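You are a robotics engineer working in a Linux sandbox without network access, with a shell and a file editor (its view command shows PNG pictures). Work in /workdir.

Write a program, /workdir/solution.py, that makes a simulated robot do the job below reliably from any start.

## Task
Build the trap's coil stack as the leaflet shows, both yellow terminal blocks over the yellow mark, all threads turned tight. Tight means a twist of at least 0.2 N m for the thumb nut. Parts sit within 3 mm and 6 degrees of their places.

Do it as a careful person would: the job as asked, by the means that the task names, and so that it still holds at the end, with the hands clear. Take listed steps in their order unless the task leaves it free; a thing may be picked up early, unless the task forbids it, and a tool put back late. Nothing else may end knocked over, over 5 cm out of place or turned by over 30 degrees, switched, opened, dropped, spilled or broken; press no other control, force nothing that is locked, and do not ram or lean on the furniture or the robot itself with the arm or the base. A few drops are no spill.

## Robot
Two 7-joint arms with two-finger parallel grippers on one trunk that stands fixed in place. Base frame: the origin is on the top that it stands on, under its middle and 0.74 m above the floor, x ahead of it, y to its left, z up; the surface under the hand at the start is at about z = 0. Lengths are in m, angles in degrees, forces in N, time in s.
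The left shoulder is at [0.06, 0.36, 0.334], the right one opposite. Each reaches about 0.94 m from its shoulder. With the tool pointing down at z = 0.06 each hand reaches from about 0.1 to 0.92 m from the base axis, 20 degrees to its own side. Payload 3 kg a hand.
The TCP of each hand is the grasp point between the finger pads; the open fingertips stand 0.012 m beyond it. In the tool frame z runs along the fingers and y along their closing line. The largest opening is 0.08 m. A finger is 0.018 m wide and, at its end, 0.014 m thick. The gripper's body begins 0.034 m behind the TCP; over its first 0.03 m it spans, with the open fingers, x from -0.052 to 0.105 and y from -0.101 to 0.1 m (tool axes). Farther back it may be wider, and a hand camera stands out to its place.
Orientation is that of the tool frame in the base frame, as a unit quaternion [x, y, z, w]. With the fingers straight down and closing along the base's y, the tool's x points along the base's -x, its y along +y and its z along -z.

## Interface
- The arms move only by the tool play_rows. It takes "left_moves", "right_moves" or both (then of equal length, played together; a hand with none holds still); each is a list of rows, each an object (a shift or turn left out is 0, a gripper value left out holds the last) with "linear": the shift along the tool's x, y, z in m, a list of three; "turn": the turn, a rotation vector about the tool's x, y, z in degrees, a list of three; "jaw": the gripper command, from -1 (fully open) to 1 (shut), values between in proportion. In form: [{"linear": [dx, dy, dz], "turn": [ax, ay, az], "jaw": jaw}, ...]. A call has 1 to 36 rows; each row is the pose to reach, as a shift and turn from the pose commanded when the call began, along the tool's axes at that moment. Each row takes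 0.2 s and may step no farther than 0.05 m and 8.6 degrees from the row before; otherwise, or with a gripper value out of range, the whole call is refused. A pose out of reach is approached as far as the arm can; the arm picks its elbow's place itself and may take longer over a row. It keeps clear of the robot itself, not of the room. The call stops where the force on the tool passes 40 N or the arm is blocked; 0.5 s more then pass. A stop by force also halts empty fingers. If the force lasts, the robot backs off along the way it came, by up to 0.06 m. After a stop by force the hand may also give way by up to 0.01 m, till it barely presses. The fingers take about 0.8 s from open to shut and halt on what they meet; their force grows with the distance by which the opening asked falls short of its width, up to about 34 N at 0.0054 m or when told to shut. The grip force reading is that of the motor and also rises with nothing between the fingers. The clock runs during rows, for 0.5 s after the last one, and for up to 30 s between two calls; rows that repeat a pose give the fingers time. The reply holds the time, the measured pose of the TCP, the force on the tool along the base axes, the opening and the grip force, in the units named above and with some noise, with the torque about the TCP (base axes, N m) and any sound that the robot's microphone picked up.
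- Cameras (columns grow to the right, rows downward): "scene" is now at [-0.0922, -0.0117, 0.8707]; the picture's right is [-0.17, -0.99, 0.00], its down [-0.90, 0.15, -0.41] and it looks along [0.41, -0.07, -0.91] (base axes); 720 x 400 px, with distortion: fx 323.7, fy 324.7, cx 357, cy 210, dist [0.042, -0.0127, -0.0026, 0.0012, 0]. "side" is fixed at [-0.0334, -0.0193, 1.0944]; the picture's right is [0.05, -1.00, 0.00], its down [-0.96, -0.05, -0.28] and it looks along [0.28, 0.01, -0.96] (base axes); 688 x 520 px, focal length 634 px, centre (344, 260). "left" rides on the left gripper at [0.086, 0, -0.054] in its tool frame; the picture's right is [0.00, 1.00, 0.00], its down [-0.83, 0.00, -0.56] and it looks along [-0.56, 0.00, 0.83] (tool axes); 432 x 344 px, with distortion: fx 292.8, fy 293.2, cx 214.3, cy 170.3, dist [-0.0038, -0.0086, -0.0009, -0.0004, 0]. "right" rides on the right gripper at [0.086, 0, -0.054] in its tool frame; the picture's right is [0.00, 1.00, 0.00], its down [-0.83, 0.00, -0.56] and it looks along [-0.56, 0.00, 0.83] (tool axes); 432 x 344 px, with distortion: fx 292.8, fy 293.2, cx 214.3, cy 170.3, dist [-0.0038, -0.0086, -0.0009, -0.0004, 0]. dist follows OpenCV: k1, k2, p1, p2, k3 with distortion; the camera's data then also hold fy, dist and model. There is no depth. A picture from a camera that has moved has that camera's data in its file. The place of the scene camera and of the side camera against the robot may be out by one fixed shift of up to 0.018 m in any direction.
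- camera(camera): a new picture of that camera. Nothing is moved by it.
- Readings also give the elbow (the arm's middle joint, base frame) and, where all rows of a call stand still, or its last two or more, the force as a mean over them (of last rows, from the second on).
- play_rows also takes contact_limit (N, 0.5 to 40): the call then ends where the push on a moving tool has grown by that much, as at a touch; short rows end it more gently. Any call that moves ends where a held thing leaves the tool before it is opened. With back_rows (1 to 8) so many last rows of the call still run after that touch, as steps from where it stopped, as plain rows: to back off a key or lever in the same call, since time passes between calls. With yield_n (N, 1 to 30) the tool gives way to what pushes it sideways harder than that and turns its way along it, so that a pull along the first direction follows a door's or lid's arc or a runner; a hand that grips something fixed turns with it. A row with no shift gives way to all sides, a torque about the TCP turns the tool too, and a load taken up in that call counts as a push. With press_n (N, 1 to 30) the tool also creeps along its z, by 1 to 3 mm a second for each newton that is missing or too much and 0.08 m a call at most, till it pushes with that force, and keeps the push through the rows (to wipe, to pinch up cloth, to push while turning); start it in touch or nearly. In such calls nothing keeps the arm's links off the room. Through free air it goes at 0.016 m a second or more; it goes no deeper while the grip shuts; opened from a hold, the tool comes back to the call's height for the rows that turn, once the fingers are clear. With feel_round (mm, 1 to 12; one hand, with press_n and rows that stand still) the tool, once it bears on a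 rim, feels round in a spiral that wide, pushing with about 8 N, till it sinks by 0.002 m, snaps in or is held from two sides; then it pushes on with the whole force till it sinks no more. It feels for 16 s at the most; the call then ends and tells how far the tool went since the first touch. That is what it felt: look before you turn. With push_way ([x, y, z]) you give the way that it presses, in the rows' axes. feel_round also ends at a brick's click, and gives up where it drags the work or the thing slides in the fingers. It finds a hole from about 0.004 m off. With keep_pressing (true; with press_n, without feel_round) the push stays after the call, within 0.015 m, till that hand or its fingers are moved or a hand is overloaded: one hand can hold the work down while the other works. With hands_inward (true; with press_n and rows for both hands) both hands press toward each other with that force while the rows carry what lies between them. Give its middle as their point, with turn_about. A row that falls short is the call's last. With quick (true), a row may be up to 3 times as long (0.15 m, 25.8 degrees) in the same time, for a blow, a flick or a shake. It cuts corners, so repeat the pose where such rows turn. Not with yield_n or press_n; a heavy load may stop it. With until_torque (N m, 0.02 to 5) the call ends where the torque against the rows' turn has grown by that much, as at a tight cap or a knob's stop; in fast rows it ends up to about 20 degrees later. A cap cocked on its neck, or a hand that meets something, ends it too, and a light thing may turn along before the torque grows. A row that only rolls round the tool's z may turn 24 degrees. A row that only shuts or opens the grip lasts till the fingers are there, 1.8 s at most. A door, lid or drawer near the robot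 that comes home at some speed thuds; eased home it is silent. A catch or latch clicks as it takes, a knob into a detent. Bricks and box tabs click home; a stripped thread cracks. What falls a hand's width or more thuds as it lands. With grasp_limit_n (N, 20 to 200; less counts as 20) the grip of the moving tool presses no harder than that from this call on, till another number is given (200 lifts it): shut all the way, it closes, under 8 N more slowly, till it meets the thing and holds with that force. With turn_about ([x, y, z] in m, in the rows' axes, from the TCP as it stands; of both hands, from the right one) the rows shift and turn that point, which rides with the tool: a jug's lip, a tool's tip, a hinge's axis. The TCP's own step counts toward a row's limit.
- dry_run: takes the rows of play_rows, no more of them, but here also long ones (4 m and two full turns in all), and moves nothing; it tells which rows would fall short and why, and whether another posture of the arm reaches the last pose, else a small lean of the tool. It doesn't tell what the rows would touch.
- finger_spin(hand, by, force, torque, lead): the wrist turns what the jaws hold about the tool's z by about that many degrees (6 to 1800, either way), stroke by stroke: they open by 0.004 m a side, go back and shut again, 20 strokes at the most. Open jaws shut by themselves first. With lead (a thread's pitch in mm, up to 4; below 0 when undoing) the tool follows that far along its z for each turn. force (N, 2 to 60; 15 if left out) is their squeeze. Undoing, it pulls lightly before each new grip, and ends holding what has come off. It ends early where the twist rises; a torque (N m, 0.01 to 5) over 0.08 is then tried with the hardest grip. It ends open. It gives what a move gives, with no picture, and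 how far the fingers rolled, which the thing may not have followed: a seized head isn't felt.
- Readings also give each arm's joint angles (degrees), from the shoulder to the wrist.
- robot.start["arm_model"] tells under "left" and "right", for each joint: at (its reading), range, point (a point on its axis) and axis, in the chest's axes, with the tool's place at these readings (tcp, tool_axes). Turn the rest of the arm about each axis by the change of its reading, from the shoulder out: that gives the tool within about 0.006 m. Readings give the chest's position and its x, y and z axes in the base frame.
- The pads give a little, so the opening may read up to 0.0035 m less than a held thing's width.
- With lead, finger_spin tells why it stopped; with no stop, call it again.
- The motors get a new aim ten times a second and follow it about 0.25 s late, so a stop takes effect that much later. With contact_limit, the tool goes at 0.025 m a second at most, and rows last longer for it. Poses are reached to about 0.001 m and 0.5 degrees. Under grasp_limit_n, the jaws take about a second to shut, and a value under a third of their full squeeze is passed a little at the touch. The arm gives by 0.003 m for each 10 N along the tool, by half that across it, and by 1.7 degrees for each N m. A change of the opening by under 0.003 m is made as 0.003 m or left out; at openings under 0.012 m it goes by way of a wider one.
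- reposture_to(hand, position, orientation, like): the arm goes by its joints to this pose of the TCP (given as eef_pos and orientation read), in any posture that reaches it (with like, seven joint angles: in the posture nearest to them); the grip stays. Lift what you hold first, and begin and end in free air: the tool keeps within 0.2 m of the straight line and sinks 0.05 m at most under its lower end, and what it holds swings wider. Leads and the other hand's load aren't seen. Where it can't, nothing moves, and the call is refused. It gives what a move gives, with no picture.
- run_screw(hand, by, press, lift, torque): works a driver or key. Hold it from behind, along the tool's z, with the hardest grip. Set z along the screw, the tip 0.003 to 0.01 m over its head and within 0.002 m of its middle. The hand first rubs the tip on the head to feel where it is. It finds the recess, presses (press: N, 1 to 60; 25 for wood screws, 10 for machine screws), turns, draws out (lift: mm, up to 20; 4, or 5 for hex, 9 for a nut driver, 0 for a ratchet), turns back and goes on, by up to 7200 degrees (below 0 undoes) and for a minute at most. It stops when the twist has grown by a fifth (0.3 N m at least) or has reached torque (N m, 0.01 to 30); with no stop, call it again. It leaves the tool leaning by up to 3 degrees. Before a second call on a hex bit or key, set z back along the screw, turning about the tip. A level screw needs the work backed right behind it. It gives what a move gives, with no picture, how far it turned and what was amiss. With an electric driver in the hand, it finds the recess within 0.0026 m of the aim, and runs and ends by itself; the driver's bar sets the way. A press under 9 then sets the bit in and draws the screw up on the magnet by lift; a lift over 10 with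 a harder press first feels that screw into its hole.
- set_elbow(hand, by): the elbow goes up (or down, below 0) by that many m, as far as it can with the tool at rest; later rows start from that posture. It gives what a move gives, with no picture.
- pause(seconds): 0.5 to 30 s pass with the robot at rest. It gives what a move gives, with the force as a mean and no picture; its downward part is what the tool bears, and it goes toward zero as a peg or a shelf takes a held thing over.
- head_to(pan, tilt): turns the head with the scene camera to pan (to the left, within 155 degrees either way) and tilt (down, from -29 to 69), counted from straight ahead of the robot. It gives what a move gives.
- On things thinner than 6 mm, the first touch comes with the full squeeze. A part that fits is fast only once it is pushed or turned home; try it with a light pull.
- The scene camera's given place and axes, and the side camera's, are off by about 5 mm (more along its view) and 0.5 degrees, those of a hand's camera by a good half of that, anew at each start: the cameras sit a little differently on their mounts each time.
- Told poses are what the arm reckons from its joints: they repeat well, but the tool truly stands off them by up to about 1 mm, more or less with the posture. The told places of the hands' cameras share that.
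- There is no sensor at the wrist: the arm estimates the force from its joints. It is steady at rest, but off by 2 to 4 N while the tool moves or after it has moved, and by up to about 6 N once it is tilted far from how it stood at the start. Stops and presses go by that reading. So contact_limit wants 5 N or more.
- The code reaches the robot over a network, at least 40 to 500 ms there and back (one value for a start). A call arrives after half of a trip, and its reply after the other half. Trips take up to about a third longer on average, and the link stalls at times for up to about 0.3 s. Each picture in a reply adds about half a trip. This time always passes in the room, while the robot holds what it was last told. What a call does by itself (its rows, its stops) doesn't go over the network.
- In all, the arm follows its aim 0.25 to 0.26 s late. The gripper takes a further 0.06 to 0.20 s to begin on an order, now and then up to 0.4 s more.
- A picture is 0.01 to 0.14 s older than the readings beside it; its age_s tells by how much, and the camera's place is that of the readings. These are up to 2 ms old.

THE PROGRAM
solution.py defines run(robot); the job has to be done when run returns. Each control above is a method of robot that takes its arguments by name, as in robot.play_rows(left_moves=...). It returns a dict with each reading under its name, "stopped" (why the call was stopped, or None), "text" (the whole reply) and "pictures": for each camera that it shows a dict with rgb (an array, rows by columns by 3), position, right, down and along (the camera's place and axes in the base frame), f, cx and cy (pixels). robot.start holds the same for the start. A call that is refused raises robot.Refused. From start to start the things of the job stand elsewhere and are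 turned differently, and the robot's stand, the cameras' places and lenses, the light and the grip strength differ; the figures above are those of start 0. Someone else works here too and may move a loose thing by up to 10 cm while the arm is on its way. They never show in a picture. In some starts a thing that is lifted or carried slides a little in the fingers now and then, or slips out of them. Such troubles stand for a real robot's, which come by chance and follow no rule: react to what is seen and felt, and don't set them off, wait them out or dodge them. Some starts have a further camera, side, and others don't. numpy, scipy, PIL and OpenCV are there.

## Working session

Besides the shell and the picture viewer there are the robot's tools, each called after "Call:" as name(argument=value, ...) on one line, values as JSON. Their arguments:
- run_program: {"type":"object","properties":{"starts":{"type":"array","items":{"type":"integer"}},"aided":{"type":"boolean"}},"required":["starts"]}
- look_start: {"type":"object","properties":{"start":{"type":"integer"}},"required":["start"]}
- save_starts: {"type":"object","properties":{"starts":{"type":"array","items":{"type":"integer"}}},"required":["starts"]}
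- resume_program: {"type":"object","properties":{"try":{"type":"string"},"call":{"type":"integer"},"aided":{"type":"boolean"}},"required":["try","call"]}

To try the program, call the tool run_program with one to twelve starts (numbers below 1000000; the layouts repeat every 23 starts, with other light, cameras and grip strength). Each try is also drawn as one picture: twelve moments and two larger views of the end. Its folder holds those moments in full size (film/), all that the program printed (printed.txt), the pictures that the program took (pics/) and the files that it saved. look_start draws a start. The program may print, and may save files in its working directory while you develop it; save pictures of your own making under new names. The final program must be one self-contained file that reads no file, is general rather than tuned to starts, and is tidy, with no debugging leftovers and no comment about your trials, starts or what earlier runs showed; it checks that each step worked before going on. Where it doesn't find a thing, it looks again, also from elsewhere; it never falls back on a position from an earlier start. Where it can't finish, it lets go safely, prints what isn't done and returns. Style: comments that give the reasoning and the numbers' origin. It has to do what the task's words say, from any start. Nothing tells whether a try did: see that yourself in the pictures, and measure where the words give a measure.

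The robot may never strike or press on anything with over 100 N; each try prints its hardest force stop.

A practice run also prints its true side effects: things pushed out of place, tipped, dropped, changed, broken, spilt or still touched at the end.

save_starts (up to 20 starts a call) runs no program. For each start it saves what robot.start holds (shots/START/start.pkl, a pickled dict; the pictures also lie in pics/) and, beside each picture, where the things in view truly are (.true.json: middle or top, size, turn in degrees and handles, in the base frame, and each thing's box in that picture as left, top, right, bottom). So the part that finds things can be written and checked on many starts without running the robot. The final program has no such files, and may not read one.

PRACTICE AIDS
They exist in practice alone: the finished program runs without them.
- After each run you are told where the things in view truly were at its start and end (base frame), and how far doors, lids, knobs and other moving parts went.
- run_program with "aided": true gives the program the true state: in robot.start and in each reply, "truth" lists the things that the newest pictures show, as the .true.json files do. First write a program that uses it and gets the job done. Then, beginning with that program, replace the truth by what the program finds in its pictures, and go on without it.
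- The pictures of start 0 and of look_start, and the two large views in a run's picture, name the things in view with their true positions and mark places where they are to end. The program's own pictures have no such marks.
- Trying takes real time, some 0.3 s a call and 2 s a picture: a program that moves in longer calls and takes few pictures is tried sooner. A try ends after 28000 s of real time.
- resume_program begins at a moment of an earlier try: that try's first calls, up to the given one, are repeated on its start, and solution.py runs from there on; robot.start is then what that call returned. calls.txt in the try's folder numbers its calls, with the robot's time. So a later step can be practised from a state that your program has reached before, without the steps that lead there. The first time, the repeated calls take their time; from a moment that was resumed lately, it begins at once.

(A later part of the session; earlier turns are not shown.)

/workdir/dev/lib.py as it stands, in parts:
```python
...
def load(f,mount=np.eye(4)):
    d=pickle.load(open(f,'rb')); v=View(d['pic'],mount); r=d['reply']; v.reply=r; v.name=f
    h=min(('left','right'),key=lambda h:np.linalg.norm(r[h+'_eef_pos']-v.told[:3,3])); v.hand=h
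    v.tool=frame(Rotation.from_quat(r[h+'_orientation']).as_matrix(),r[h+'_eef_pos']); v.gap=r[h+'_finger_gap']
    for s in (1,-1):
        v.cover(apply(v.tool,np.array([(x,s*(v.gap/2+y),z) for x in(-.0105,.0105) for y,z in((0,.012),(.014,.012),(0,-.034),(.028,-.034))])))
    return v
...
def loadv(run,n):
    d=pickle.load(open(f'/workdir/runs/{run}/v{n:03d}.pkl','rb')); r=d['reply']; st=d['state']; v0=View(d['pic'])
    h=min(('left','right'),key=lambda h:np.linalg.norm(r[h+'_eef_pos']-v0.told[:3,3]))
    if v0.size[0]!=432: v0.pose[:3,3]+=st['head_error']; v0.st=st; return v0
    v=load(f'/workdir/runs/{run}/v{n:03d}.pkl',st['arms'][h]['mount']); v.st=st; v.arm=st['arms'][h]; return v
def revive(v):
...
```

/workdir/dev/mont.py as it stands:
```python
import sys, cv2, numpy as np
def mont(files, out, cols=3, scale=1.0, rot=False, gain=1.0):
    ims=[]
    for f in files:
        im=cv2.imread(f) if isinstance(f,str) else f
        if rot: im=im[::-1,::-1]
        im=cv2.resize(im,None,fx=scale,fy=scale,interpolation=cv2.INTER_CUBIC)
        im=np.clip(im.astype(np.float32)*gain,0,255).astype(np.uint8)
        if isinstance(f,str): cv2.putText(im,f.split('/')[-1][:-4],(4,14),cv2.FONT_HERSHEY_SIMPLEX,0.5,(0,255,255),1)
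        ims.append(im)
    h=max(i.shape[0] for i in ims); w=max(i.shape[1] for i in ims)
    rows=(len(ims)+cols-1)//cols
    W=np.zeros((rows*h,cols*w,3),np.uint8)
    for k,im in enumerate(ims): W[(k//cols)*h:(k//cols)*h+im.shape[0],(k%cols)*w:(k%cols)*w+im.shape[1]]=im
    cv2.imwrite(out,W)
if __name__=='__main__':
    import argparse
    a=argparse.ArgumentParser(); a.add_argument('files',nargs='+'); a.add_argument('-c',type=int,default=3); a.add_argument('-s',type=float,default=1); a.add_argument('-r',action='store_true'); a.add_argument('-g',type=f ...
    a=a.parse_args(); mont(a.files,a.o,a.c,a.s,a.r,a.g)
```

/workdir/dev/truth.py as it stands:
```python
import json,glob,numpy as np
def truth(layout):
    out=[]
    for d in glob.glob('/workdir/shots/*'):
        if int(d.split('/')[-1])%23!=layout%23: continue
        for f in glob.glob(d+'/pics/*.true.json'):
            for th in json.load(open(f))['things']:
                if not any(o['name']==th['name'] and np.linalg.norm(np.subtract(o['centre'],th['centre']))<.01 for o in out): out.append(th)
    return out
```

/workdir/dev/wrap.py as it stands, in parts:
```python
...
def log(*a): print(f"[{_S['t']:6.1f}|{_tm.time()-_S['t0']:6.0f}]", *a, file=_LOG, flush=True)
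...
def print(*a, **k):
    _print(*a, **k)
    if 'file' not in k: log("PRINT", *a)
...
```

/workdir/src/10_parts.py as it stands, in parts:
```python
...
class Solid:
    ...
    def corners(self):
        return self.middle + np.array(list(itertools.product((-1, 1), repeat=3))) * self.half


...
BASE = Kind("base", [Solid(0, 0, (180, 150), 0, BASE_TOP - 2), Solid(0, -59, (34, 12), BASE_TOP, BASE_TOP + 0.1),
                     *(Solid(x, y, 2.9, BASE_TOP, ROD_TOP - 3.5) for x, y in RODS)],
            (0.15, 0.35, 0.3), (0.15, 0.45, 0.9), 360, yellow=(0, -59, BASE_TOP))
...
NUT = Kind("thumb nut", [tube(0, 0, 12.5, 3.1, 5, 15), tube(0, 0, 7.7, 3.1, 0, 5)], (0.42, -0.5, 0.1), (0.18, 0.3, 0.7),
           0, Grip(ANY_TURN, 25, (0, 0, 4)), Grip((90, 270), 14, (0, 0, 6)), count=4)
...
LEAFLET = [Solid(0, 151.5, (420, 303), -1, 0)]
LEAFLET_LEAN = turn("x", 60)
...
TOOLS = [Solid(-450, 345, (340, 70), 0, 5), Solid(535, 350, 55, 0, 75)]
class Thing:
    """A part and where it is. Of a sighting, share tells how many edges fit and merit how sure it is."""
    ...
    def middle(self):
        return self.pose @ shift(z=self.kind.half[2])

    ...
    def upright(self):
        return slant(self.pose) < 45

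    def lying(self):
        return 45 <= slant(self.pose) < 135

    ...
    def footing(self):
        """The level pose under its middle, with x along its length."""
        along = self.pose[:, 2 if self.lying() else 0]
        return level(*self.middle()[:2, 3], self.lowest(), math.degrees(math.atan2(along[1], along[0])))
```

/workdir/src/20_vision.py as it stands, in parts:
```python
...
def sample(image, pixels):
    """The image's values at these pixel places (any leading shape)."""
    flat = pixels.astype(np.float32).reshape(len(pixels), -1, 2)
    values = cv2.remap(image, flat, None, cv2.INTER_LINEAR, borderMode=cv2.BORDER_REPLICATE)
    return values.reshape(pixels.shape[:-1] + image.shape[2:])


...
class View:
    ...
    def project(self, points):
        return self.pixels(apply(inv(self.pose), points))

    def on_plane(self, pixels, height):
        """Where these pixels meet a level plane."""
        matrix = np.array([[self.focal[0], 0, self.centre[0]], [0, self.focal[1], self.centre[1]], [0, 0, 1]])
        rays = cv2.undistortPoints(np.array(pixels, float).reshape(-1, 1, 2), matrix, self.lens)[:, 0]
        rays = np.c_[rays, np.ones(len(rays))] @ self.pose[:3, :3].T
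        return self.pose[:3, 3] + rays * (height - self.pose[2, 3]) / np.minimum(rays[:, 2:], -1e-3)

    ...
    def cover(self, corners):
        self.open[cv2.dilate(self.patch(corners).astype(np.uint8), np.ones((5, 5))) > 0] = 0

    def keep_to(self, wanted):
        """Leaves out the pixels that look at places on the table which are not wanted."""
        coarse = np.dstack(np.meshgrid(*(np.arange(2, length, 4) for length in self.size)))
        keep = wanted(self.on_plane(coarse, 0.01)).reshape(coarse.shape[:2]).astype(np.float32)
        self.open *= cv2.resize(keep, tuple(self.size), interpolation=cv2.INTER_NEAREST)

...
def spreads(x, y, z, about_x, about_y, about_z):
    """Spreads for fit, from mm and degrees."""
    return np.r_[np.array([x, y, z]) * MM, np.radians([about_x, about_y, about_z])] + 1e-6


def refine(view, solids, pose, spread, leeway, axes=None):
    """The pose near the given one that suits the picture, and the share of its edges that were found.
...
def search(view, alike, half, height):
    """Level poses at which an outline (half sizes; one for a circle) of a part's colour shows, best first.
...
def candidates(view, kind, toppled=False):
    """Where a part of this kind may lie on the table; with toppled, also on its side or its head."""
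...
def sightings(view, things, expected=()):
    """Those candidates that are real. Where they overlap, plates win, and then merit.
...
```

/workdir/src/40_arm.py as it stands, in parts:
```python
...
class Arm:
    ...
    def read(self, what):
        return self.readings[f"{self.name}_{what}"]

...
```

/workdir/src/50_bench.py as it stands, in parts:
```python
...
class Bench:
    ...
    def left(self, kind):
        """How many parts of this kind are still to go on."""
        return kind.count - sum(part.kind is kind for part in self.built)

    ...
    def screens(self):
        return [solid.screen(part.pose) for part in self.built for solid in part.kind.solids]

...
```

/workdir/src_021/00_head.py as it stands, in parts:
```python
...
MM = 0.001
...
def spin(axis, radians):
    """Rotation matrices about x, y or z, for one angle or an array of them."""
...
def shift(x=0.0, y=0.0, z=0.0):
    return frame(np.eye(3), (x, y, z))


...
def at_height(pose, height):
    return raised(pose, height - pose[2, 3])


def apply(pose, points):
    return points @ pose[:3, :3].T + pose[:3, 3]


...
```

```bash
cd /workdir; grep -n "#29[0-9] \|#30[0-9] \|#31[0-9] " runs/023_start7/log.txt | head -1; awk '/#283 /{f=1} f{print; n++} n>75{exit}' runs/023_start7/log.txt | cut -c1-260; cat dev/t_v.py; cat dev/lib.py; cat dev/ed.py
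```

```text
409:[ 854.4|  1397] #290 camera right
[ 840.6|  1377] #283 repost r  p=[ 152.3 -601.3   82.6] F=[-1.0, -1.5, 1.1] gap=23.4/35.7 dq=1.3 q=[ 10.  34. -61. 147.  12.  69. -23.]  
[ 843.5|  1382] #284 repost r  p=[ 474.7 -520.6   80.7] F=[-0.8, -1.3, 0.8] gap=23.4/36.3 dq=0.7 q=[  5.  41. -23. 106.  -1.  89. -19.]  
[ 845.4|  1385] #285 play_r r  p=[ 442.6 -519.7   53.4] F=[-3.0, -2.2, -0.7] gap=23.4/35.7   
[ 848.7|  1390] #286 play_r r {'contact_limit': 7} p=[ 442.8 -519.9   18. ] F=[-4.0, -1.7, 3.5] gap=23.4/36.1   row 12: TOUCH
[ 849.9|  1391] #287 play_r r  p=[ 442.8 -519.9   17.9] F=[-4.0, -1.7, 3.3] gap=40.5/0.0   
[ 851.2|  1393] #288 play_r r  p=[ 474.8 -520.1   80.3] F=[-2.8, -1.5, -0.1] gap=40.5/0.2   
[ 851.2|  1393]   choose_pick (0.6s) right thumb nut at [ 440. -520.] tilt 0  cost 1.79
[ 854.4|  1396] #289 repost r  p=[ 440.4 -520.1   86. ] F=[2.1, 0.4, 0.8] gap=40.5/0.1 dq=2.4 q=[ 24.  12. -42. 153.  25.  20. -41.]  
[ 854.4|  1397] #290 camera right
[ 854.4|  1397]   note (0.1s) nut 439.6,-520.0,0 m0.85
[ 856.2|  1399] #291 play_r r  p=[ 439.9 -519.4   51. ] F=[-1.2, 0.2, 1.3] gap=40.5/0.2   
[ 859.1|  1401] #292 play_r r {'contact_limit': 7} p=[ 440.  -519.6   15.6] F=[-1.2, -2.4, 0.9] gap=40.5/0.0   
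[ 860.5|  1403] #293 play_r r {'grasp_limit_n': 200} p=[ 439.8 -519.6   15.6] F=[-1.7, -1.3, 1.3] gap=23.6/35.3   
[ 861.8|  1405] #294 play_r r  p=[ 439.3 -519.5   85.7] F=[0.9, -0.2, -1.1] gap=23.6/36.0   
[ 861.8|  1406]   choose_entry (0.3s) cost 2.37 turn 135 drop 0.0
[ 864.0|  1409] #295 repost r  p=[ 447.2 -208.4  119.5] F=[-1.5, 4.4, 1.8] gap=0.0/25.1 dq=14.7 q=[ 47.  -1.  -9. 154.  -0.  28.  -6.]  stopped: the held thing left the tool
[ 864.0|  1409] PRINT Trying again: the thumb nut slipped out of the fingers.
[ 865.4|  1410] #296 play_r r  p=[ 447.9 -210.5  119.3] F=[0.6, -0.7, -0.1] gap=30.0/0.1   
[ 866.5|  1411] #297 play_r r  p=[ 447.4 -211.3  157.6] F=[0.8, -2.1, 1.1] gap=30.0/0.0   
[ 869.0|  1413] #298 repost r  p=[ 491.3 -207.9  186.6] F=[-2.1, -1.1, -0.2] gap=30.0/0.1 dq=0.3 q=[ 13.  10.   4. 126.   7.  68.  13.]  
[ 869.0|  1414] #299 camera right
[ 869.0|  1418]   note (3.3s) nut 460.0,-314.8,-0 m0.53
[ 869.0|  1419]   choose_pick (1.0s) right thumb nut at [ 459.96 -314.81] tilt 0  cost 1.25
[ 874.6|  1422] #300 play_r r  p=[ 491.2 -207.9  186.6] F=[-2.1, -1.2, -0.3] gap=40.1/0.1   
[ 877.1|  1425] #301 repost r  p=[ 460.4 -314.4   85.8] F=[1.5, -0.4, 0.8] gap=40.1/0.1 dq=2.6 q=[-45.  12.  46. 154. -27.  19.  41.]  
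[ 877.1|  1426] #302 camera right
[ 877.1|  1427]   note (1.2s) nut 457.5,-315.2,-0 m0.57
[ 880.1|  1430] #303 play_r r  p=[ 457.3 -315.1   50.8] F=[0.6, 0.2, 1.3] gap=40.1/0.1   
[ 883.0|  1432] #304 play_r r {'contact_limit': 7} p=[ 457.6 -314.8   16.5] F=[0.0, 0.1, 1.3] gap=40.1/0.2   
[ 884.4|  1433] #305 play_r r {'grasp_limit_n': 200} p=[ 457.6 -314.8   16.5] F=[-0.2, -0.1, 1.4] gap=24.3/36.1   
[ 885.7|  1435] #306 play_r r  p=[ 457.4 -314.8   85.7] F=[1.2, -0.2, 0.1] gap=24.3/35.8   
[ 885.7|  1436]   choose_entry (0.3s) cost 2.43 turn 150 drop 0.0
[ 885.7|  1436]   route (0.0s) 3 postures
[ 887.9|  1439] #307 repost r  p=[ 457.7 -315.   166.2] F=[1.5, -2.8, -0.8] gap=24.3/35.4 dq=2.3 q=[-45. -12.  54. 155.  18.  33.   9.]  
[ 890.4|  1442] #308 repost r  p=[ 386.  -102.6  143.6] F=[0.1, -0.7, 0.7] gap=24.3/35.6 dq=3.3 q=[  5.  -2.  33. 154.   2.  28.  -8.]  
[ 890.4|  1443] #309 camera right
[ 890.4|  1443]   grip thumb nut [-0.01  0.22  1.32 -0.02 -0.15 -0.  ] share~0.69
[ 890.4|  1444]   refine check_base [-0.87  0.53  0.5  -0.    0.    0.1 ] share 0.83
[ 891.8|  1445] #310 play_r r  p=[ 386.2 -101.8  131. ] F=[1.7, -0.4, -0.4] gap=24.3/35.9   
[ 893.3|  1447] #311 play_r r {'contact_limit': 7} p=[ 387.2 -101.9  123.2] F=[-0.1, -1.6, 1.1] gap=24.3/35.6   row 4: TOUCH
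[ 894.6|  1449] #312 play_r r {'contact_limit': 7} p=[ 387.3 -101.8  123.1] F=[0.5, -0.9, -0.5] gap=24.1/36.0   row 2: TOUCH
[ 958.6|  1511] #313 finger r {'by': 1800, 'force': 15, 'torque': 0.3, 'lead': 1.0} p=[ 385.9 -102.4  123.5] F=[0.2, -1.4, 0.3] gap=38.2/0.0  1000.0 
[ 959.6|  1512] #314 play_r r  p=[ 385.9 -102.4  123.5] F=[0.3, -1.4, 0.4] gap=38.2/0.1   
[ 960.5|  1513] #315 play_r r  p=[ 385.9 -102.1  116.1] F=[-0.8, 0.0, 1.5] gap=38.2/0.0   
[1022.3|  1576] #316 finger r {'by': 1800, 'force': 15, 'torque': 0.3, 'lead': 1.0} p=[ 386.2 -102.6  114.9] F=[0.2, -0.1, -0.8] gap=37.6/0.1  900.0 
[1023.8|  1578] #317 play_r r  p=[ 386.2 -102.6  114.9] F=[0.2, 0.0, -0.7] gap=40.7/0.1   
[1024.7|  1579] #318 play_r r  p=[ 386.  -102.5  117. ] F=[1.3, -0.1, -1.2] gap=40.7/0.1   
[1086.2|  1650] #319 finger r {'by': 1800, 'force': 15, 'torque': 0.3, 'lead': 1.0} p=[ 386.  -102.5  116.1] F=[-0.9, 0.7, 0.3] gap=37.6/0.1  900.0 
[1087.7|  1652] #320 play_r r  p=[ 386.  -102.5  116. ] F=[-0.9, 0.7, 0.2] gap=40.7/0.1   
[1088.7|  1653] #321 play_r r  p=[ 386.1 -102.5  116. ] F=[-0.9, 0.7, 0.2] gap=40.7/0.1   
[1150.7|  1709] #322 finger r {'by': 1800, 'force': 15, 'torque': 0.3, 'lead': 1.0} p=[ 385.9 -102.2  114.6] F=[0.5, 0.6, 1.4] gap=37.6/0.1  900.0 
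[1152.2|  1711] #323 play_r r  p=[ 385.9 -102.2  114.6] F=[0.5, 0.5, 1.3] gap=40.7/0.1   
[1153.1|  1712] #324 play_r r  p=[ 385.9 -102.4  116.5] F=[-0.1, -0.1, 0.0] gap=40.7/0.0   
[1214.6|  1798] #325 finger r {'by': 1800, 'force': 15, 'torque': 0.3, 'lead': 1.0} p=[ 386.  -102.3  116.1] F=[0.2, -1.8, 0.7] gap=37.4/0.0  900.0 
[1216.0|  1800] #326 play_r r  p=[ 386.  -102.3  116.1] F=[0.1, -1.8, 0.8] gap=40.5/0.1   
[1217.0|  1800] #327 play_r r  p=[ 386.1 -102.3  116.1] F=[0.1, -1.8, 0.8] gap=40.5/0.0   
[1278.5|  1891] #328 finger r {'by': 1800, 'force': 15, 'torque': 0.3, 'lead': 1.0} p=[ 386.3 -102.9  116.7] F=[-0.3, 0.4, 0.0] gap=36.5/0.1  900.0 
[1279.9|  1892] #329 play_r r  p=[ 386.3 -102.9  116.7] F=[-0.4, 0.5, 0.0] gap=40.5/0.1   
[1280.9|  1894] #330 play_r r  p=[ 386.3 -102.9  116.7] F=[-0.4, 0.4, 0.0] gap=40.5/0.0   
[1342.5|  2016] #331 finger r {'by': 1800, 'force': 15, 'torque': 0.3, 'lead': 1.0} p=[ 386.4 -102.3  117. ] F=[0.3, 0.2, -0.1] gap=37.4/0.0  900.0 
[1343.9|  2017] #332 play_r r  p=[ 386.4 -102.3  116.9] F=[0.3, 0.3, -0.1] gap=40.5/0.0   
[1344.9|  2018] #333 play_r r  p=[ 386.4 -102.3  116.9] F=[0.3, 0.3, -0.1] gap=40.5/0.0   
[1406.6|  2122] #334 finger r {'by': 1800, 'force': 15, 'torque': 0.3, 'lead': 1.0} p=[ 386.3 -102.   115.8] F=[0.1, 0.0, 1.9] gap=37.4/0.1  900.0 
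[1408.1|  2124] #335 play_r r  p=[ 386.2 -102.1  116.2] F=[1.2, 0.5, 1.8] gap=40.5/0.0   
[1409.0|  2125] #336 play_r r  p=[ 386.5 -102.1  117.4] F=[1.4, 1.3, 1.4] gap=40.5/0.0   
[1409.0|  2125] PRINT Trying again: a nut did not come tight.
[1410.2|  2126] #337 play_r r  p=[ 385.9 -101.8  158.9] F=[-1.3, 1.4, 1.5] gap=40.5/0.0   
[1412.2|  2127] #338 repost r  p=[353.1 -81.9 187.4] F=[-0.1, 0.6, 1.1] gap=40.5/0.1 dq=0.8 q=[ 35. -10.   9. 155.   3.  35.  72.]  
[1412.2|  2128] #339 camera right
[1412.2|  2132]   note (4.1s) nut(s0 z96) 382.6,-100.6,0 m0.59; nut(s90 z14) 304.4,-188.0,-3 m0.25
[1412.2|  2133]   choose_pick (0.5s) right thumb nut at [ 382.56 -100.63] tilt 0  cost 1.99
[1418.6|  2136] #340 repost r  p=[ 382.4 -100.6  181.9] F=[0.5, 0.2, 0.6] gap=40.5/0.0 dq=3.6 q=[ 30.  -8.   9. 153.   2.  35.  52.]  
[1418.6|  2137] #341 camera right
[1418.6|  2141]   note (4.2s) nut(s0 z96) 382.8,-101.5,0 m0.54
[1424.4|  2145] #342 play_r r  p=[ 382.9 -100.6  147.2] F=[0.1, -0.9, 1.8] gap=40.5/0.1   
[1427.4|  2147] #343 play_r r {'contact_limit': 7} p=[ 383.  -100.8  111.6] F=[0.1, 0.2, 2.4] gap=40.5/0.1   
exec(open('lib.py').read())
ims=[]
for a in sys.argv[1:]:
    r,n=a.split(':'); fs=sorted(glob.glob(f'/workdir/runs/{r}/v*.pkl')); ns=np.array([int(os.path.basename(f)[1:-4]) for f in fs]); n=ns[np.abs(ns-int(n)).argmin()]
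    v=loadv(r,n); im=cv2.resize(np.clip(v.image[:,:,::-1]*1.2,0,255).astype(np.uint8),(432,344)); cv2.putText(im,f'{r} {n}',(4,14),0,.45,(0,255,255),1); ims.append(im)
while len(ims)%3: ims.append(ims[0]*0)
cv2.imwrite('/tmp/a.png',np.vstack([np.hstack(ims[i:i+3]) for i in range(0,len(ims),3)]))
import glob,pickle,sys,time,json,os
sys.path.insert(0,'/workdir/dev')
for f in sorted(glob.glob('/workdir/src/*.py')): exec(compile(open(f).read(),f,'exec'))
from mont import mont
from truth import truth
np.set_printoptions(precision=3,suppress=True,linewidth=170)
def load(f,mount=np.eye(4)):
    d=pickle.load(open(f,'rb')); v=View(d['pic'],mount); r=d['reply']; v.reply=r; v.name=f
    h=min(('left','right'),key=lambda h:np.linalg.norm(r[h+'_eef_pos']-v.told[:3,3])); v.hand=h
    v.tool=frame(Rotation.from_quat(r[h+'_orientation']).as_matrix(),r[h+'_eef_pos']); v.gap=r[h+'_finger_gap']
    for s in (1,-1):
        v.cover(apply(v.tool,np.array([(x,s*(v.gap/2+y),z) for x in(-.0105,.0105) for y,z in((0,.012),(.014,.012),(0,-.034),(.028,-.034))])))
    return v
def draw(v,items,s=2,gain=1.3):
    im=np.clip(cv2.resize(v.image[:,:,::-1],None,fx=s,fy=s,interpolation=cv2.INTER_CUBIC)*gain,0,255)
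    im=(im*(.6+.4*cv2.resize(v.open,None,fx=s,fy=s))[...,None]).astype(np.uint8)
    for solids,pose,*txt in items:
        M=inv(v.pose)@pose; P,at,n,ok=v.edges_near(M,solids,1.5); uv=v.pixels(apply(M,P)); ok=ok&(np.linalg.norm(uv-at,axis=1)<1)
        for u,o in zip(uv,ok): cv2.circle(im,tuple(((u*s+(s-1)/2)*8).astype(int)),8,(0,255,0) if o else (0,0,255),-1,cv2.LINE_AA,3)
        if txt: cv2.putText(im,txt[0],tuple((v.project(pose[:3,3])*s).astype(int)),0,.45,(0,255,255),1)
    return im
KN={k.name:k for k in KINDS}
def loadv(run,n):
    d=pickle.load(open(f'/workdir/runs/{run}/v{n:03d}.pkl','rb')); r=d['reply']; st=d['state']; v0=View(d['pic'])
    h=min(('left','right'),key=lambda h:np.linalg.norm(r[h+'_eef_pos']-v0.told[:3,3]))
    if v0.size[0]!=432: v0.pose[:3,3]+=st['head_error']; v0.st=st; return v0
    v=load(f'/workdir/runs/{run}/v{n:03d}.pkl',st['arms'][h]['mount']); v.st=st; v.arm=st['arms'][h]; return v
def revive(v):
    "A Job in the state that a logged picture was taken in"
    class R:
        class Refused(Exception): pass
        start=None
    r=R(); lay=pickle.load(open('/workdir/shots/0/start.pkl','rb')); r.start=lay
    j=Job(r); st=v.st; j.arms[0].readings.update(getattr(v,'reply',{}))
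    j.base,j.leaflet,j.head_error=st['base'],st['leaflet'],st['head_error']
    j.dropped=KN.get(st.get('dropped'))
    j.built=[Thing(KN[k],p) for k,p in st['built']]; j.loose=[]
    for k,p,m in st['loose']:
        t=Thing(KN[k],p); t.merit=m; j.loose.append(t)
    for a in j.arms:
        s=st['arms'][a.name]; a.mount,a.base,a.aim,a.opening=s['mount'],s['base'],s['aim'],s['opening']
        a.held=s['held'] and Thing(KN[s['held'][0]],s['held'][1])
        if st['active']==a.name: j.active=a
    return j
def sub(f,a,b,n=1):
    s=open(f).read(); assert s.count(a)>=1,(f,a); open(f,'w').write(s.replace(a,b) if n==0 else s.replace(a,b,n))
def between(f,a,b,new):
    s=open(f).read(); i=s.index(a); j=s.index(b,i) if b else len(s); open(f,'w').write(s[:i]+new+s[j:])
H,P,V,K,A,B,J=['/workdir/src/'+n+'.py' for n in('00_head','10_parts','20_vision','30_kin','40_arm','50_bench','60_job')]; W='/workdir/dev/wrap.py'
```

```bash
cd /workdir/dev; python t_v.py 023_start7:290 023_start7:302 023_start7:309 023_start7:339 023_start0:303 023_start0:307 023_start0:314 023_start3:434 023_start3:441; cd ..; for s in 0 3; do echo == $s; grep -n "slipped\|FORCED\|did not come" runs/023_start$s/log.txt | head -20; done
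```

```text
== 0
36:[  73.1|   110] PRINT FORCED DROP of red coil step 0 at base [ 90. -59. 135.]
69:[ 135.3|   219] PRINT Trying again: the red coil slipped out of the fingers.
113:[ 207.0|   351] PRINT Trying again: the cell cradle slipped out of the fingers.
157:[ 275.0|   468] PRINT FORCED DROP of glass cell step 2 at base [ 64.  20. 146.]
380:[ 721.0|  1209] PRINT Trying again: the thumb nut slipped out of the fingers.
432:[ 942.5|  1525] PRINT Trying again: the thumb nut slipped out of the fingers.
481:[1451.5|  2356] PRINT Trying again: a nut did not come tight.
516:[1679.0|  2711] PRINT Trying again: a nut did not come tight.
551:[2207.6|  3565] PRINT Trying again: a nut did not come tight.
586:[2308.5|  3726] PRINT Trying again: a nut did not come tight.
621:[2418.6|  3871] PRINT Trying again: a nut did not come tight.
656:[2946.8|  4657] PRINT Trying again: a nut did not come tight.
691:[3078.0|  4868] PRINT Trying again: a nut did not come tight.
726:[3606.1|  5820] PRINT Trying again: a nut did not come tight.
761:[3713.4|  6059] PRINT Trying again: a nut did not come tight.
796:[4244.6|  7126] PRINT Trying again: a nut did not come tight.
831:[4586.9|  7854] PRINT Trying again: a nut did not come tight.
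870:[5118.1|  9083] PRINT Trying again: a nut did not come tight.
905:[5510.4| 10096] PRINT Trying again: a nut did not come tight.
== 3
38:[  74.5|   129] PRINT FORCED DROP of red coil step 0 at base [ 50. 109. 138.]
130:[ 260.9|   480] PRINT FORCED DROP of cell cradle step 1 at base [107.  79. 129.]
286:[ 476.8|   813] PRINT FORCED DROP of spacer sleeve step 5 at base [ 18. -43. 145.]
359:[ 599.0|   985] PRINT FORCED DROP of spacer sleeve step 6 at base [ 13. -94. 135.]
430:[ 697.8|  1136] PRINT FORCED DROP of clamp plate step 8 at base [113.  25. 144.]
575:[1224.3|  1913] PRINT Trying again: the thumb nut slipped out of the fingers.
679:[1866.1|  2885] PRINT Trying again: a nut did not come tight.
714:[2080.4|  3307] PRINT Trying again: a nut did not come tight.
766:[2660.6|  4202] PRINT Trying again: a nut did not come tight.
811:[2786.4|  4380] PRINT Trying again: a nut did not come tight.
846:[3322.0|  5293] PRINT Trying again: a nut did not come tight.
884:[3419.2|  5503] PRINT Trying again: a nut did not come tight.
919:[3918.0|  6588] PRINT Trying again: a nut did not come tight.
```

View /tmp/a.png

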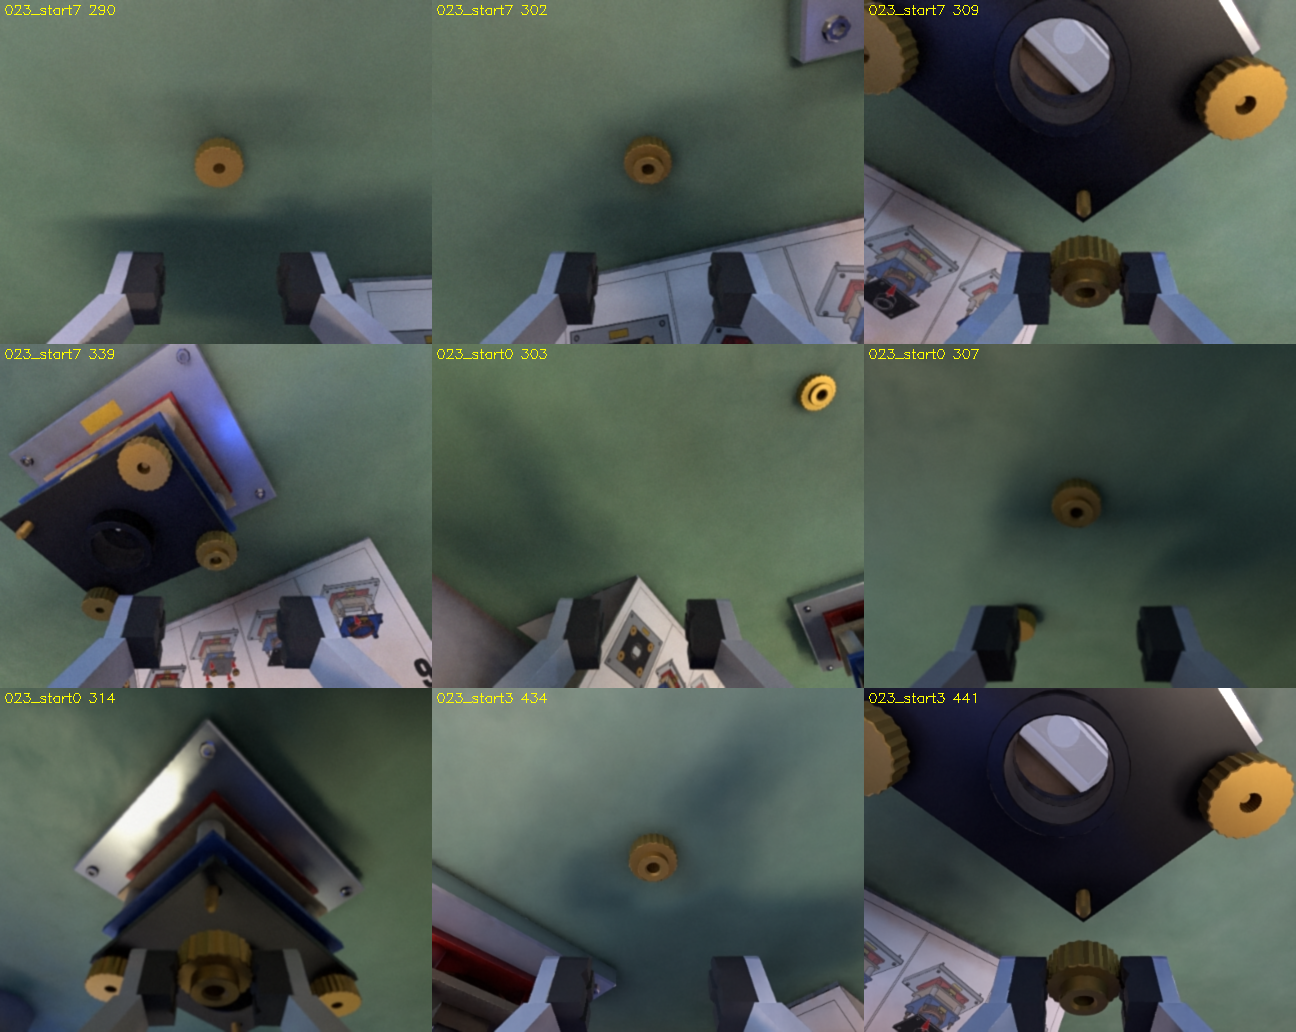

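```bash
cd /workdir/dev; ls ../runs | sed 's/_start.*//' | uniq -c | tr '\n' ' '; cat > t_nutset.py <<'E'
exec(open('lib.py').read())
import re
items=[]
for d in sorted(glob.glob('/workdir/runs/0[12]*')):
    run=os.path.basename(d)
    if int(run[:3])<14 or not os.path.exists(d+'/log.txt'): continue
    L=open(d+'/log.txt').read().split('\n'); dropped=False; n=None; cnt=0; loops=0
    for l in L:
        if 'thumb nut slipped' in l or 'DROP of thumb nut' in l: dropped=True
        if 'did not come tight' in l: loops+=1
        m=re.search(r'#(\d+) camera (left|right)',l)
        if m: n=int(m.group(1))
        if 'camera scene' in l: n=None
        if n and ' note (' in l and 'nut' in l and loops<1:
            items.append((run,n,dropped,'note'))
        if n and ' grip thumb nut' in l and loops<1:
            items.append((run,n,dropped,'grip'))
print(len(items), sum(i[2] for i in items), sum(i[3]=='grip' for i in items), sum(i[3]=='grip' and i[2] for i in items))
pickle.dump(items,open('nutset.pkl','wb'))
E
python t_nutset.py
```

```text
      1 004       1 005       1 006       1 007       1 008       1 009       3 010       4 011       4 012       8 013      12 014       6 015       4 016       1 017       2 018      12 019      12 020      12 021      12 022      12 023 1025 110 191 28
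```

```bash
cd /workdir/dev; cat > t_nutset2.py <<'E'
exec(open('lib.py').read())
items=pickle.load(open('nutset.pkl','rb'))
rng=np.random.default_rng(0)
sel=[i for i in items if i[3]=='note' and (i[2] or rng.random()<0.25)]
out=[]
for run,n,dropped,_ in sel:
    v=loadv(run,n); j=revive(v)
    if v.pose[2,3]>0.45: continue
    j.dropped=None; 
    if not j.left(NUT): continue
    v.cover(apply(j.leaflet @ LEAFLET_LEAN, LEAFLET[0].corners() * [1.06, 1.04, 1])); v.keep_to(j.on_mat)
    for solid in BASE.solids + TOOLS + j.screens(): v.cover(apply(j.base, solid.corners()))
    if not v.open.any(): continue
    c=list(candidates(v,NUT,True))
    for t in sightings(v,c):
        if t.lying(): continue
        out.append((run,n,dropped,t.pose,t.merit))
pickle.dump(out,open('nutset2.pkl','wb')); print(len(out),sum(o[2] for o in out))
ims=[]
for k,(run,n,dropped,pose,merit) in enumerate(out):
    if not dropped: continue
    v=loadv(run,n); t=Thing(NUT,pose); c=v.project(t.middle()[None,:3,3])[0]; r=v.focal[0]*0.02/np.linalg.norm(v.pose[:3,3]-pose[:3,3])
    M=np.array([[50/r,0,50-c[0]*50/r],[0,50/r,50-c[1]*50/r]]); im=cv2.warpAffine(v.image[:,:,::-1],M,(100,100),flags=cv2.INTER_CUBIC)
    im=np.clip(im*200/np.percentile(im,99),0,255).astype(np.uint8); cv2.putText(im,f"{k}{'U' if t.upright() else 'F'}",(2,12),0,.42,(0,255,255),1); ims.append(im)
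while len(ims)%13: ims.append(ims[0]*0)
cv2.imwrite('/tmp/a.png',np.vstack([np.hstack(ims[i:i+13]) for i in range(0,len(ims),13)]))
E
time python t_nutset2.py
```

```text
349 87
real	2m21.288s
user	2m13.996s
sys	0m7.731s
```

View /tmp/a.png

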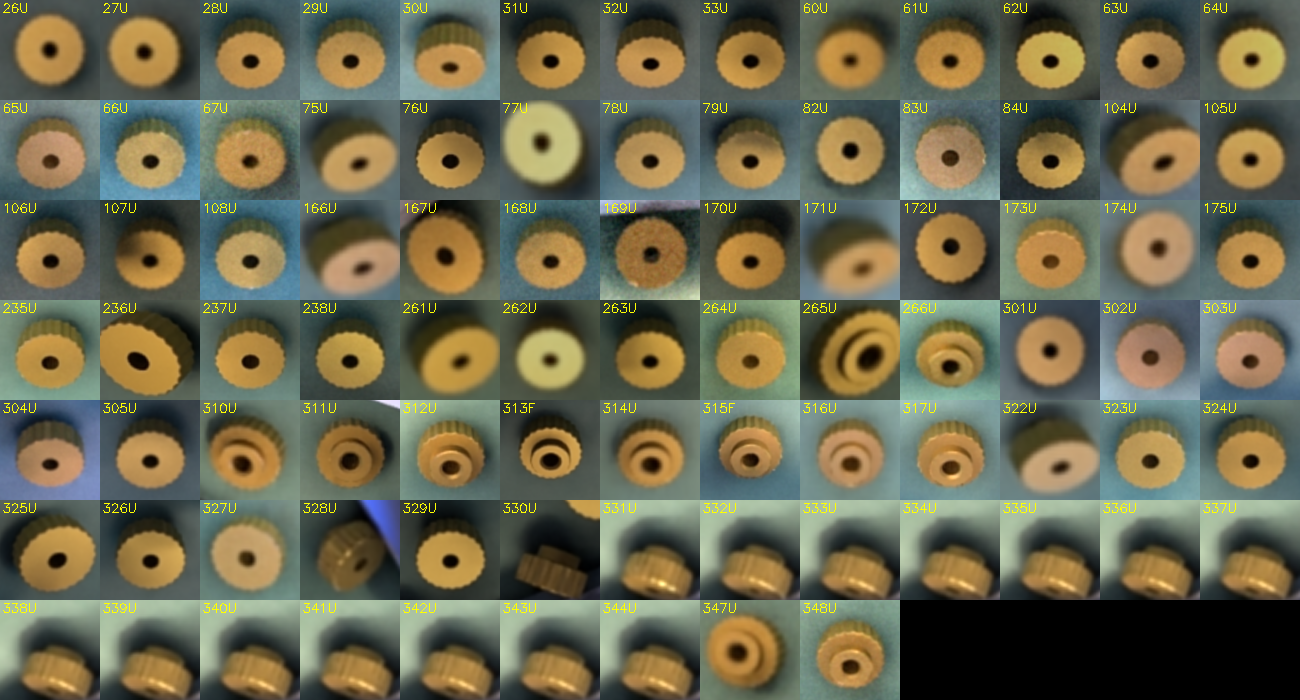

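```bash
cd /workdir/dev; cat > t_nutset3.py <<'E'
exec(open('lib.py').read())
out=pickle.load(open('nutset2.pkl','rb'))
FL={265,266,310,311,312,313,314,315,316,317,347,348}; LY={328,*range(330,345)}
print([(k,out[k][:2]) for k in (265,266,310,313,315,316,328,330,331,344,347)])
res=[]
for k,(run,n,dropped,pose,merit) in enumerate(out):
    if k in LY: continue
    v=loadv(run,n); t=Thing(NUT,pose); f=at_height(t.footing(),0)
    row=[k,k in FL,np.linalg.norm(v.pose[:3,3]-pose[:3,3])*1e3]
    P=[]
    for rest in (NUT.rests[0][0],NUT.rests[2][0]):
        # start on the same line of sight
        mid=apply(pose,NUT.solids[0].middle); z=apply(rest,NUT.solids[0].middle)[2]; m=v.on_plane(v.project(mid[None]),z)[0]
        g=shift(m[0],m[1],0)
        p,s=refine(v,NUT.solids,g@rest,spreads(4,4,0,0,0,0),3*MM,g); row.append(s); P.append(p)
    # plainness of the upright top face
    ang=np.arange(24)*np.pi/12; rr=np.linspace(5.2,10.4,9)
    pts=(spin('z',ang)[:,None,:,0]*rr[None,:,None]+[0,0,15])*MM
    L=sample(v.logs,v.project(apply(P[0],pts))).mean(2)
    d=np.abs(L-np.median(L,1,keepdims=True))
    row+= [np.ptp(L,axis=1).mean(), np.percentile(np.ptp(L,axis=1),75)]
    tv=np.abs(np.diff(L,axis=1)).sum(1)-np.abs(L[:,-1]-L[:,0])
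    row+=[tv.mean()]
    res.append(row)
res=np.array(res,float); np.save('nutres.npy',res)
F=res[res[:,1]>0]; U=res[res[:,1]==0]
print(F)
for c in (5,6,7): print(c,U[np.argsort(-U[:,c])[:8]])
print(U[np.argsort(U[:,3]-U[:,4])[:8]])
E
time python t_nutset3.py
```

```text
[(265, ('023_start0', 303)), (266, ('023_start0', 307)), (310, ('023_start3', 396)), (313, ('023_start3', 426)), (315, ('023_start3', 430)), (316, ('023_start3', 432)), (328, ('023_start4', 339)), (330, ('023_start4', 341)), (331, ('023_start4', 367)), (344, ('023_start4', 393)), (347, ('023_start7', 299))]
[[265.      1.    281.255   0.667   0.744   0.962   1.359   0.879]
 [266.      1.    160.521   0.688   0.732   0.453   0.632   0.334]
 [310.      1.    274.498   0.755   0.807   0.551   0.862   0.483]
 [311.      1.    169.268   0.614   0.823   0.441   0.61    0.525]
 [312.      1.    161.752   0.742   0.836   0.564   0.804   0.43 ]
 [313.      1.    151.856   0.619   0.739   1.477   1.952   1.15 ]
 [314.      1.    269.793   0.686   0.802   0.629   0.923   0.603]
 [315.      1.    151.617   0.71    0.927   0.536   0.788   0.416]
 [316.      1.    268.246   0.745   0.872   0.328   0.413   0.363]
 [317.      1.    161.673   0.71    0.856   0.448   0.638   0.31 ]
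 [347.      1.    294.405   0.759   0.877   0.371   0.478   0.409]
 [348.      1.    165.019   0.758   0.82    0.435   0.527   0.301]]
5 [[229.      0.    352.146   0.812   0.95    0.461   0.492   0.144]
 [228.      0.    296.549   0.843   0.899   0.423   0.605   0.461]
 [321.      0.    362.433   0.5     0.442   0.394   0.521   0.117]
 [109.      0.    296.518   0.478   0.491   0.284   0.393   0.111]
 [134.      0.    476.332   0.871   0.607   0.247   0.491   0.027]
 [288.      0.    220.72    0.971   0.649   0.228   0.301   0.069]
 [126.      0.    459.695   0.393   0.293   0.208   0.302   0.043]
 [ 71.      0.    216.513   0.946   0.617   0.199   0.075   0.033]]
6 [[228.      0.    296.549   0.843   0.899   0.423   0.605   0.461]
 [321.      0.    362.433   0.5     0.442   0.394   0.521   0.117]
 [229.      0.    352.146   0.812   0.95    0.461   0.492   0.144]
 [134.      0.    476.332   0.871   0.607   0.247   0.491   0.027]
 [109.      0.    296.518   0.478   0.491   0.284   0.393   0.111]
 [126.      0.    459.695   0.393   0.293   0.208   0.302   0.043]
 [288.      0.    220.72    0.971   0.649   0.228   0.301   0.069]
 [ 25.      0.    190.767   1.      0.773   0.185   0.247   0.032]]
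7 [[228.      0.    296.549   0.843   0.899   0.423   0.605   0.461]
 [169.      0.    170.518   0.739   0.524   0.099   0.121   0.169]
 [229.      0.    352.146   0.812   0.95    0.461   0.492   0.144]
 [ 52.      0.    167.545   0.934   0.376   0.085   0.105   0.133]
 [ 67.      0.    164.473   0.903   0.369   0.072   0.089   0.118]
 [321.      0.    362.433   0.5     0.442   0.394   0.521   0.117]
 [109.      0.    296.518   0.478   0.491   0.284   0.393   0.111]
 [191.      0.    286.999   0.516   0.559   0.115   0.173   0.106]]
[[229.      0.    352.146   0.812   0.95    0.461   0.492   0.144]
 [228.      0.    296.549   0.843   0.899   0.423   0.605   0.461]
 [191.      0.    286.999   0.516   0.559   0.115   0.173   0.106]
 [307.      0.    520.214   0.682   0.722   0.08    0.1     0.038]
 [109.      0.    296.518   0.478   0.491   0.284   0.393   0.111]
 [321.      0.    362.433   0.5     0.442   0.394   0.521   0.117]
 [126.      0.    459.695   0.393   0.293   0.208   0.302   0.043]
 [239.      0.    242.226   0.75    0.639   0.035   0.043   0.034]]
real	0m11.608s
user	0m11.416s
sys	0m0.204s
```

```bash
cd /workdir/dev; cat > t_crop.py <<'E'
exec(open('lib.py').read())
out=pickle.load(open('nutset2.pkl','rb'))
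ims=[]
for k in map(int,sys.argv[1:]):
    run,n,dropped,pose,merit=out[k]; print(k,run,n,merit)
    v=loadv(run,n); t=Thing(NUT,pose); c=v.project(t.middle()[None,:3,3])[0]; r=v.focal[0]*0.03/np.linalg.norm(v.pose[:3,3]-pose[:3,3])
    M=np.array([[75/r,0,75-c[0]*75/r],[0,75/r,75-c[1]*75/r]]); im=cv2.warpAffine(v.image[:,:,::-1],M,(150,150),flags=cv2.INTER_CUBIC)
    im=np.clip(im*200/np.percentile(im,99),0,255).astype(np.uint8); cv2.putText(im,f"{k}{'U' if t.upright() else 'F'}",(2,12),0,.42,(0,255,255),1); ims.append(im)
while len(ims)%8: ims.append(ims[0]*0)
cv2.imwrite('/tmp/a.png',np.vstack([np.hstack(ims[i:i+8]) for i in range(0,len(ims),8)]))
E
python t_crop.py 228 229 191 109 321 126 134 288 71 169 25 307; cd ..; awk '/#336 /{f=1} f{print; n++} n>60{exit}' runs/023_start4/log.txt | cut -c1-220
```

```text
228 022_start3 32 0.6437861311669443
229 022_start3 69 0.677585502465566
191 022_start10 44 0.24186123571088236
109 020_start128 219 0.33299437165260315
321 023_start4 35 0.2635127305984497
126 021_start11 124 0.2234521795963419
134 021_start13 21 0.40364622300670994
288 023_start16 36 0.4450142699129441
71 019_start132 198 0.4828199422037279
169 021_start7 227 0.3582186076952063
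25 014_start7 256 0.5212125778198242
307 023_start3 39 0.43219900131225586
[ 951.7|  1537] #336 play_r r  p=[432.7 -65.2 147.2] F=[-0.1, 1.7, -0.7] gap=39.6/0.1    heard: thud
[ 951.7|  1537] PRINT FORCED DROP of thumb nut step 11 at base [ 16.  83. 131.]
[ 951.7|  1537] PRINT Trying again: forced slip.
[ 952.5|  1537] #337 play_r r  p=[432.4 -65.2 158.1] F=[-0.5, 1.4, -0.5] gap=39.6/0.0   
[ 954.3|  1539] #338 repost r  p=[413.4 -99.  187.6] F=[0.6, 0.6, 0.3] gap=39.6/0.0 dq=7.7 q=[ 27.  -4.  10. 148.   1.  36. -24.]  
[ 954.3|  1540] #339 camera right
[ 954.3|  1547]   note (6.6s) nut 465.4,-117.1,-0 m0.67; nut 438.6,-80.4,-0 m0.38
[ 954.3|  1548]   choose_pick (1.1s) right thumb nut at [ 465.37 -117.12] tilt 0  cost 1.55
[ 963.5|  1555] #340 repost r  p=[ 465.2 -116.9   86.5] F=[1.6, 1.4, -2.4] gap=39.6/0.1 dq=0.7 q=[   5.   17.   24.  142.  -17.   23. -107.]  
[ 963.5|  1555] #341 camera right
[ 963.5|  1560]   note (4.3s) nut 464.5,-116.4,0 m0.32; nut 445.1,-83.1,-0 m0.28
[ 967.9|  1563] #342 play_r r  p=[ 464.1 -116.5   50.8] F=[0.1, -1.8, -0.7] gap=39.6/0.0   
[ 970.7|  1566] #343 play_r r {'contact_limit': 7} p=[ 464.6 -116.7   16.8] F=[-0.7, -0.3, 1.5] gap=39.6/0.2   
[ 971.9|  1567] #344 play_r r {'grasp_limit_n': 200} p=[ 464.5 -116.7   16.8] F=[-0.8, -0.3, 1.1] gap=24.7/37.6   
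[ 973.1|  1569] #345 play_r r  p=[ 464.  -116.7   86.2] F=[0.8, 1.5, 0.7] gap=24.7/38.2   
[ 973.1|  1569]   choose_entry (0.3s) cost 2.33 turn 165 drop 0.0
[ 973.1|  1569]   route (0.0s) 3 postures
[ 974.5|  1571] #346 repost r  p=[ 463.3 -116.6  165.3] F=[1.1, 0.4, -1.6] gap=24.7/37.6 dq=0.3 q=[  -0.    4.   31.  143.   -3.   34. -117.]  
[ 976.6|  1574] #347 repost r  p=[385.1  -2.5 143.8] F=[-1.5, 0.4, -0.9] gap=24.7/37.7 dq=3.7 q=[  25.    9.   22.  141.   -6.   32. -173.]  
[ 976.6|  1576] #348 camera right
[ 976.6|  1576]   grip thumb nut [ 0.04  0.26 -0.57  0.   -0.06  0.  ] share~0.87
[ 976.6|  1576]   refine check_base [ 1.7  -1.04 -0.11  0.   -0.    0.24] share 0.76
[ 977.7|  1577] #349 play_r r  p=[383.5  -4.2 128.9] F=[0.1, 0.4, -1.4] gap=24.7/37.7   
[ 979.2|  1579] #350 play_r r {'contact_limit': 7} p=[384.3  -3.9 118.8] F=[0.0, -0.7, 0.9] gap=24.5/37.8   row 4: TOUCH
[ 980.3|  1581] #351 play_r r {'contact_limit': 7} p=[384.3  -3.9 118.8] F=[-0.3, -0.8, 1.3] gap=24.5/38.4   row 1: TOUCH
[1044.7|  1654] #352 finger r {'by': 1800, 'force': 15, 'torque': 0.3, 'lead': 1.0} p=[385.6  -2.7 113.6] F=[0.0, 1.8, 0.7] gap=38.5/0.0  1180.0 
[1045.5|  1655] #353 play_r r  p=[385.6  -2.7 113.6] F=[-0.2, 1.8, 0.5] gap=38.5/0.0   
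[1046.3|  1656] #354 play_r r  p=[385.8  -2.9 114.7] F=[-1.0, 0.6, -0.2] gap=38.5/0.0   
[1108.8|  1753] #355 finger r {'by': 1800, 'force': 15, 'torque': 0.3, 'lead': 1.0} p=[385.4  -2.4 111.1] F=[0.5, 0.6, -1.3] gap=38.7/0.1  900.0 
[1109.6|  1754] #356 play_r r  p=[385.4  -2.4 111.1] F=[0.8, 0.5, -1.6] gap=38.7/0.1   
[1110.4|  1755] #357 play_r r  p=[385.5  -2.2 114.4] F=[0.7, 0.3, -1.0] gap=38.7/0.1   
[1145.5|  1829] #358 finger r {'by': 1800, 'force': 15, 'torque': 0.3, 'lead': 1.0} p=[385.6  -2.6 112.9] F=[0.0, -0.5, -0.8] gap=37.6/0.2  127.0 the twist at the wrist rose to the torque asked for
[1146.8|  1831] #359 play_r r  p=[385.6  -2.6 112.9] F=[0.2, -0.4, -0.8] gap=40.7/0.0   
[1147.8|  1831] #360 play_r r  p=[385.   -3.  143.1] F=[1.6, 1.1, 1.0] gap=40.7/0.1   
[1147.8|  1832] #361 camera right
[1147.8|  1832]   refine check_base [-0.  0.  0. -0. -0. -0.] share 0.00
[1147.8|  1832]   refine sits [-0.56 -0.35  0.99  0.11 -0.05 -0.  ] share 0.88
[1147.8|  1836]   choose_pick (0.9s) right thumb nut at [445.1  -83.06] tilt -15  cost 3.59
[1147.8|  1836]   route (0.0s) 3 postures
[1152.6|  1839] #362 repost r  p=[384.9  -3.5 223.2] F=[0.6, 3.2, -1.5] gap=40.7/0.1 dq=0.2 q=[ 24.  -2.  24. 138.   0.  45. -10.]  
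[1156.3|  1842] #363 repost r  p=[454.4 -86.   87.2] F=[-1.5, 0.9, 0.4] gap=40.7/0.1 dq=1.5 q=[   2.   21.   29.  134.    1.   38. -135.]  
[1156.3|  1843] #364 camera right
[1156.3|  1843]   note (0.1s) nut 448.6,-81.7,0 m0.24
[1156.3|  1843] PRINT Trying again: the thumb nut needs another grip.
[1157.8|  1845] #365 play_r r  p=[454.1 -85.  158.1] F=[0.1, 2.0, -0.8] gap=40.7/0.0   
[1157.8|  1850] PRINT Trying again: neither arm can reach the thumb nut.
[1164.9|  1854] #366 repost r  p=[ 482.4 -101.1  187.6] F=[-0.2, 3.1, -0.3] gap=40.7/0.0 dq=0.7 q=[  19.    4.   12.  138.   -1.   38. -118.]  
[1164.9|  1855] #367 camera right
[1164.9|  1855]   note (0.1s) nut 447.8,-82.3,-0 m0.27
[1164.9|  1860] PRINT Trying again: neither arm can reach the thumb nut.
[1171.6|  1863] #368 repost r  p=[ 481.1 -101.7  187.4] F=[0.1, 2.2, 0.4] gap=40.7/0.2 dq=0.2 q=[  19.    4.   13.  138.   -1.   38. -118.]  
[1171.6|  1864] #369 camera right
[1171.6|  1869]   note (4.5s) nut 447.7,-82.5,0 m0.28
[1171.6|  1875] PRINT Trying again: neither arm can reach the thumb nut.
[1183.1|  1880] #370 repost r  p=[ 481.1 -101.6  187.5] F=[0.1, 2.2, 0.5] gap=40.7/0.0 dq=0.2 q=[  18.    4.   13.  138.   -1.   38. -117.]  
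[1183.1|  1880] #371 camera right
[1183.1|  1886]   note (5.0s) nut 447.9,-82.6,-0 m0.28
[1183.1|  1892] PRINT Trying again: neither arm can reach the thumb nut.
[1195.3|  1901] #372 repost r  p=[ 481.1 -101.6  187.5] F=[-0.1, 2.3, 0.6] gap=40.7/0.0 dq=0.4 q=[  18.    4.   13.  138.   -1.   38. -117.]  
[1195.3|  1902] #373 camera right
[1195.3|  1906]   note (4.7s) nut 447.8,-82.5,0 m0.30
```

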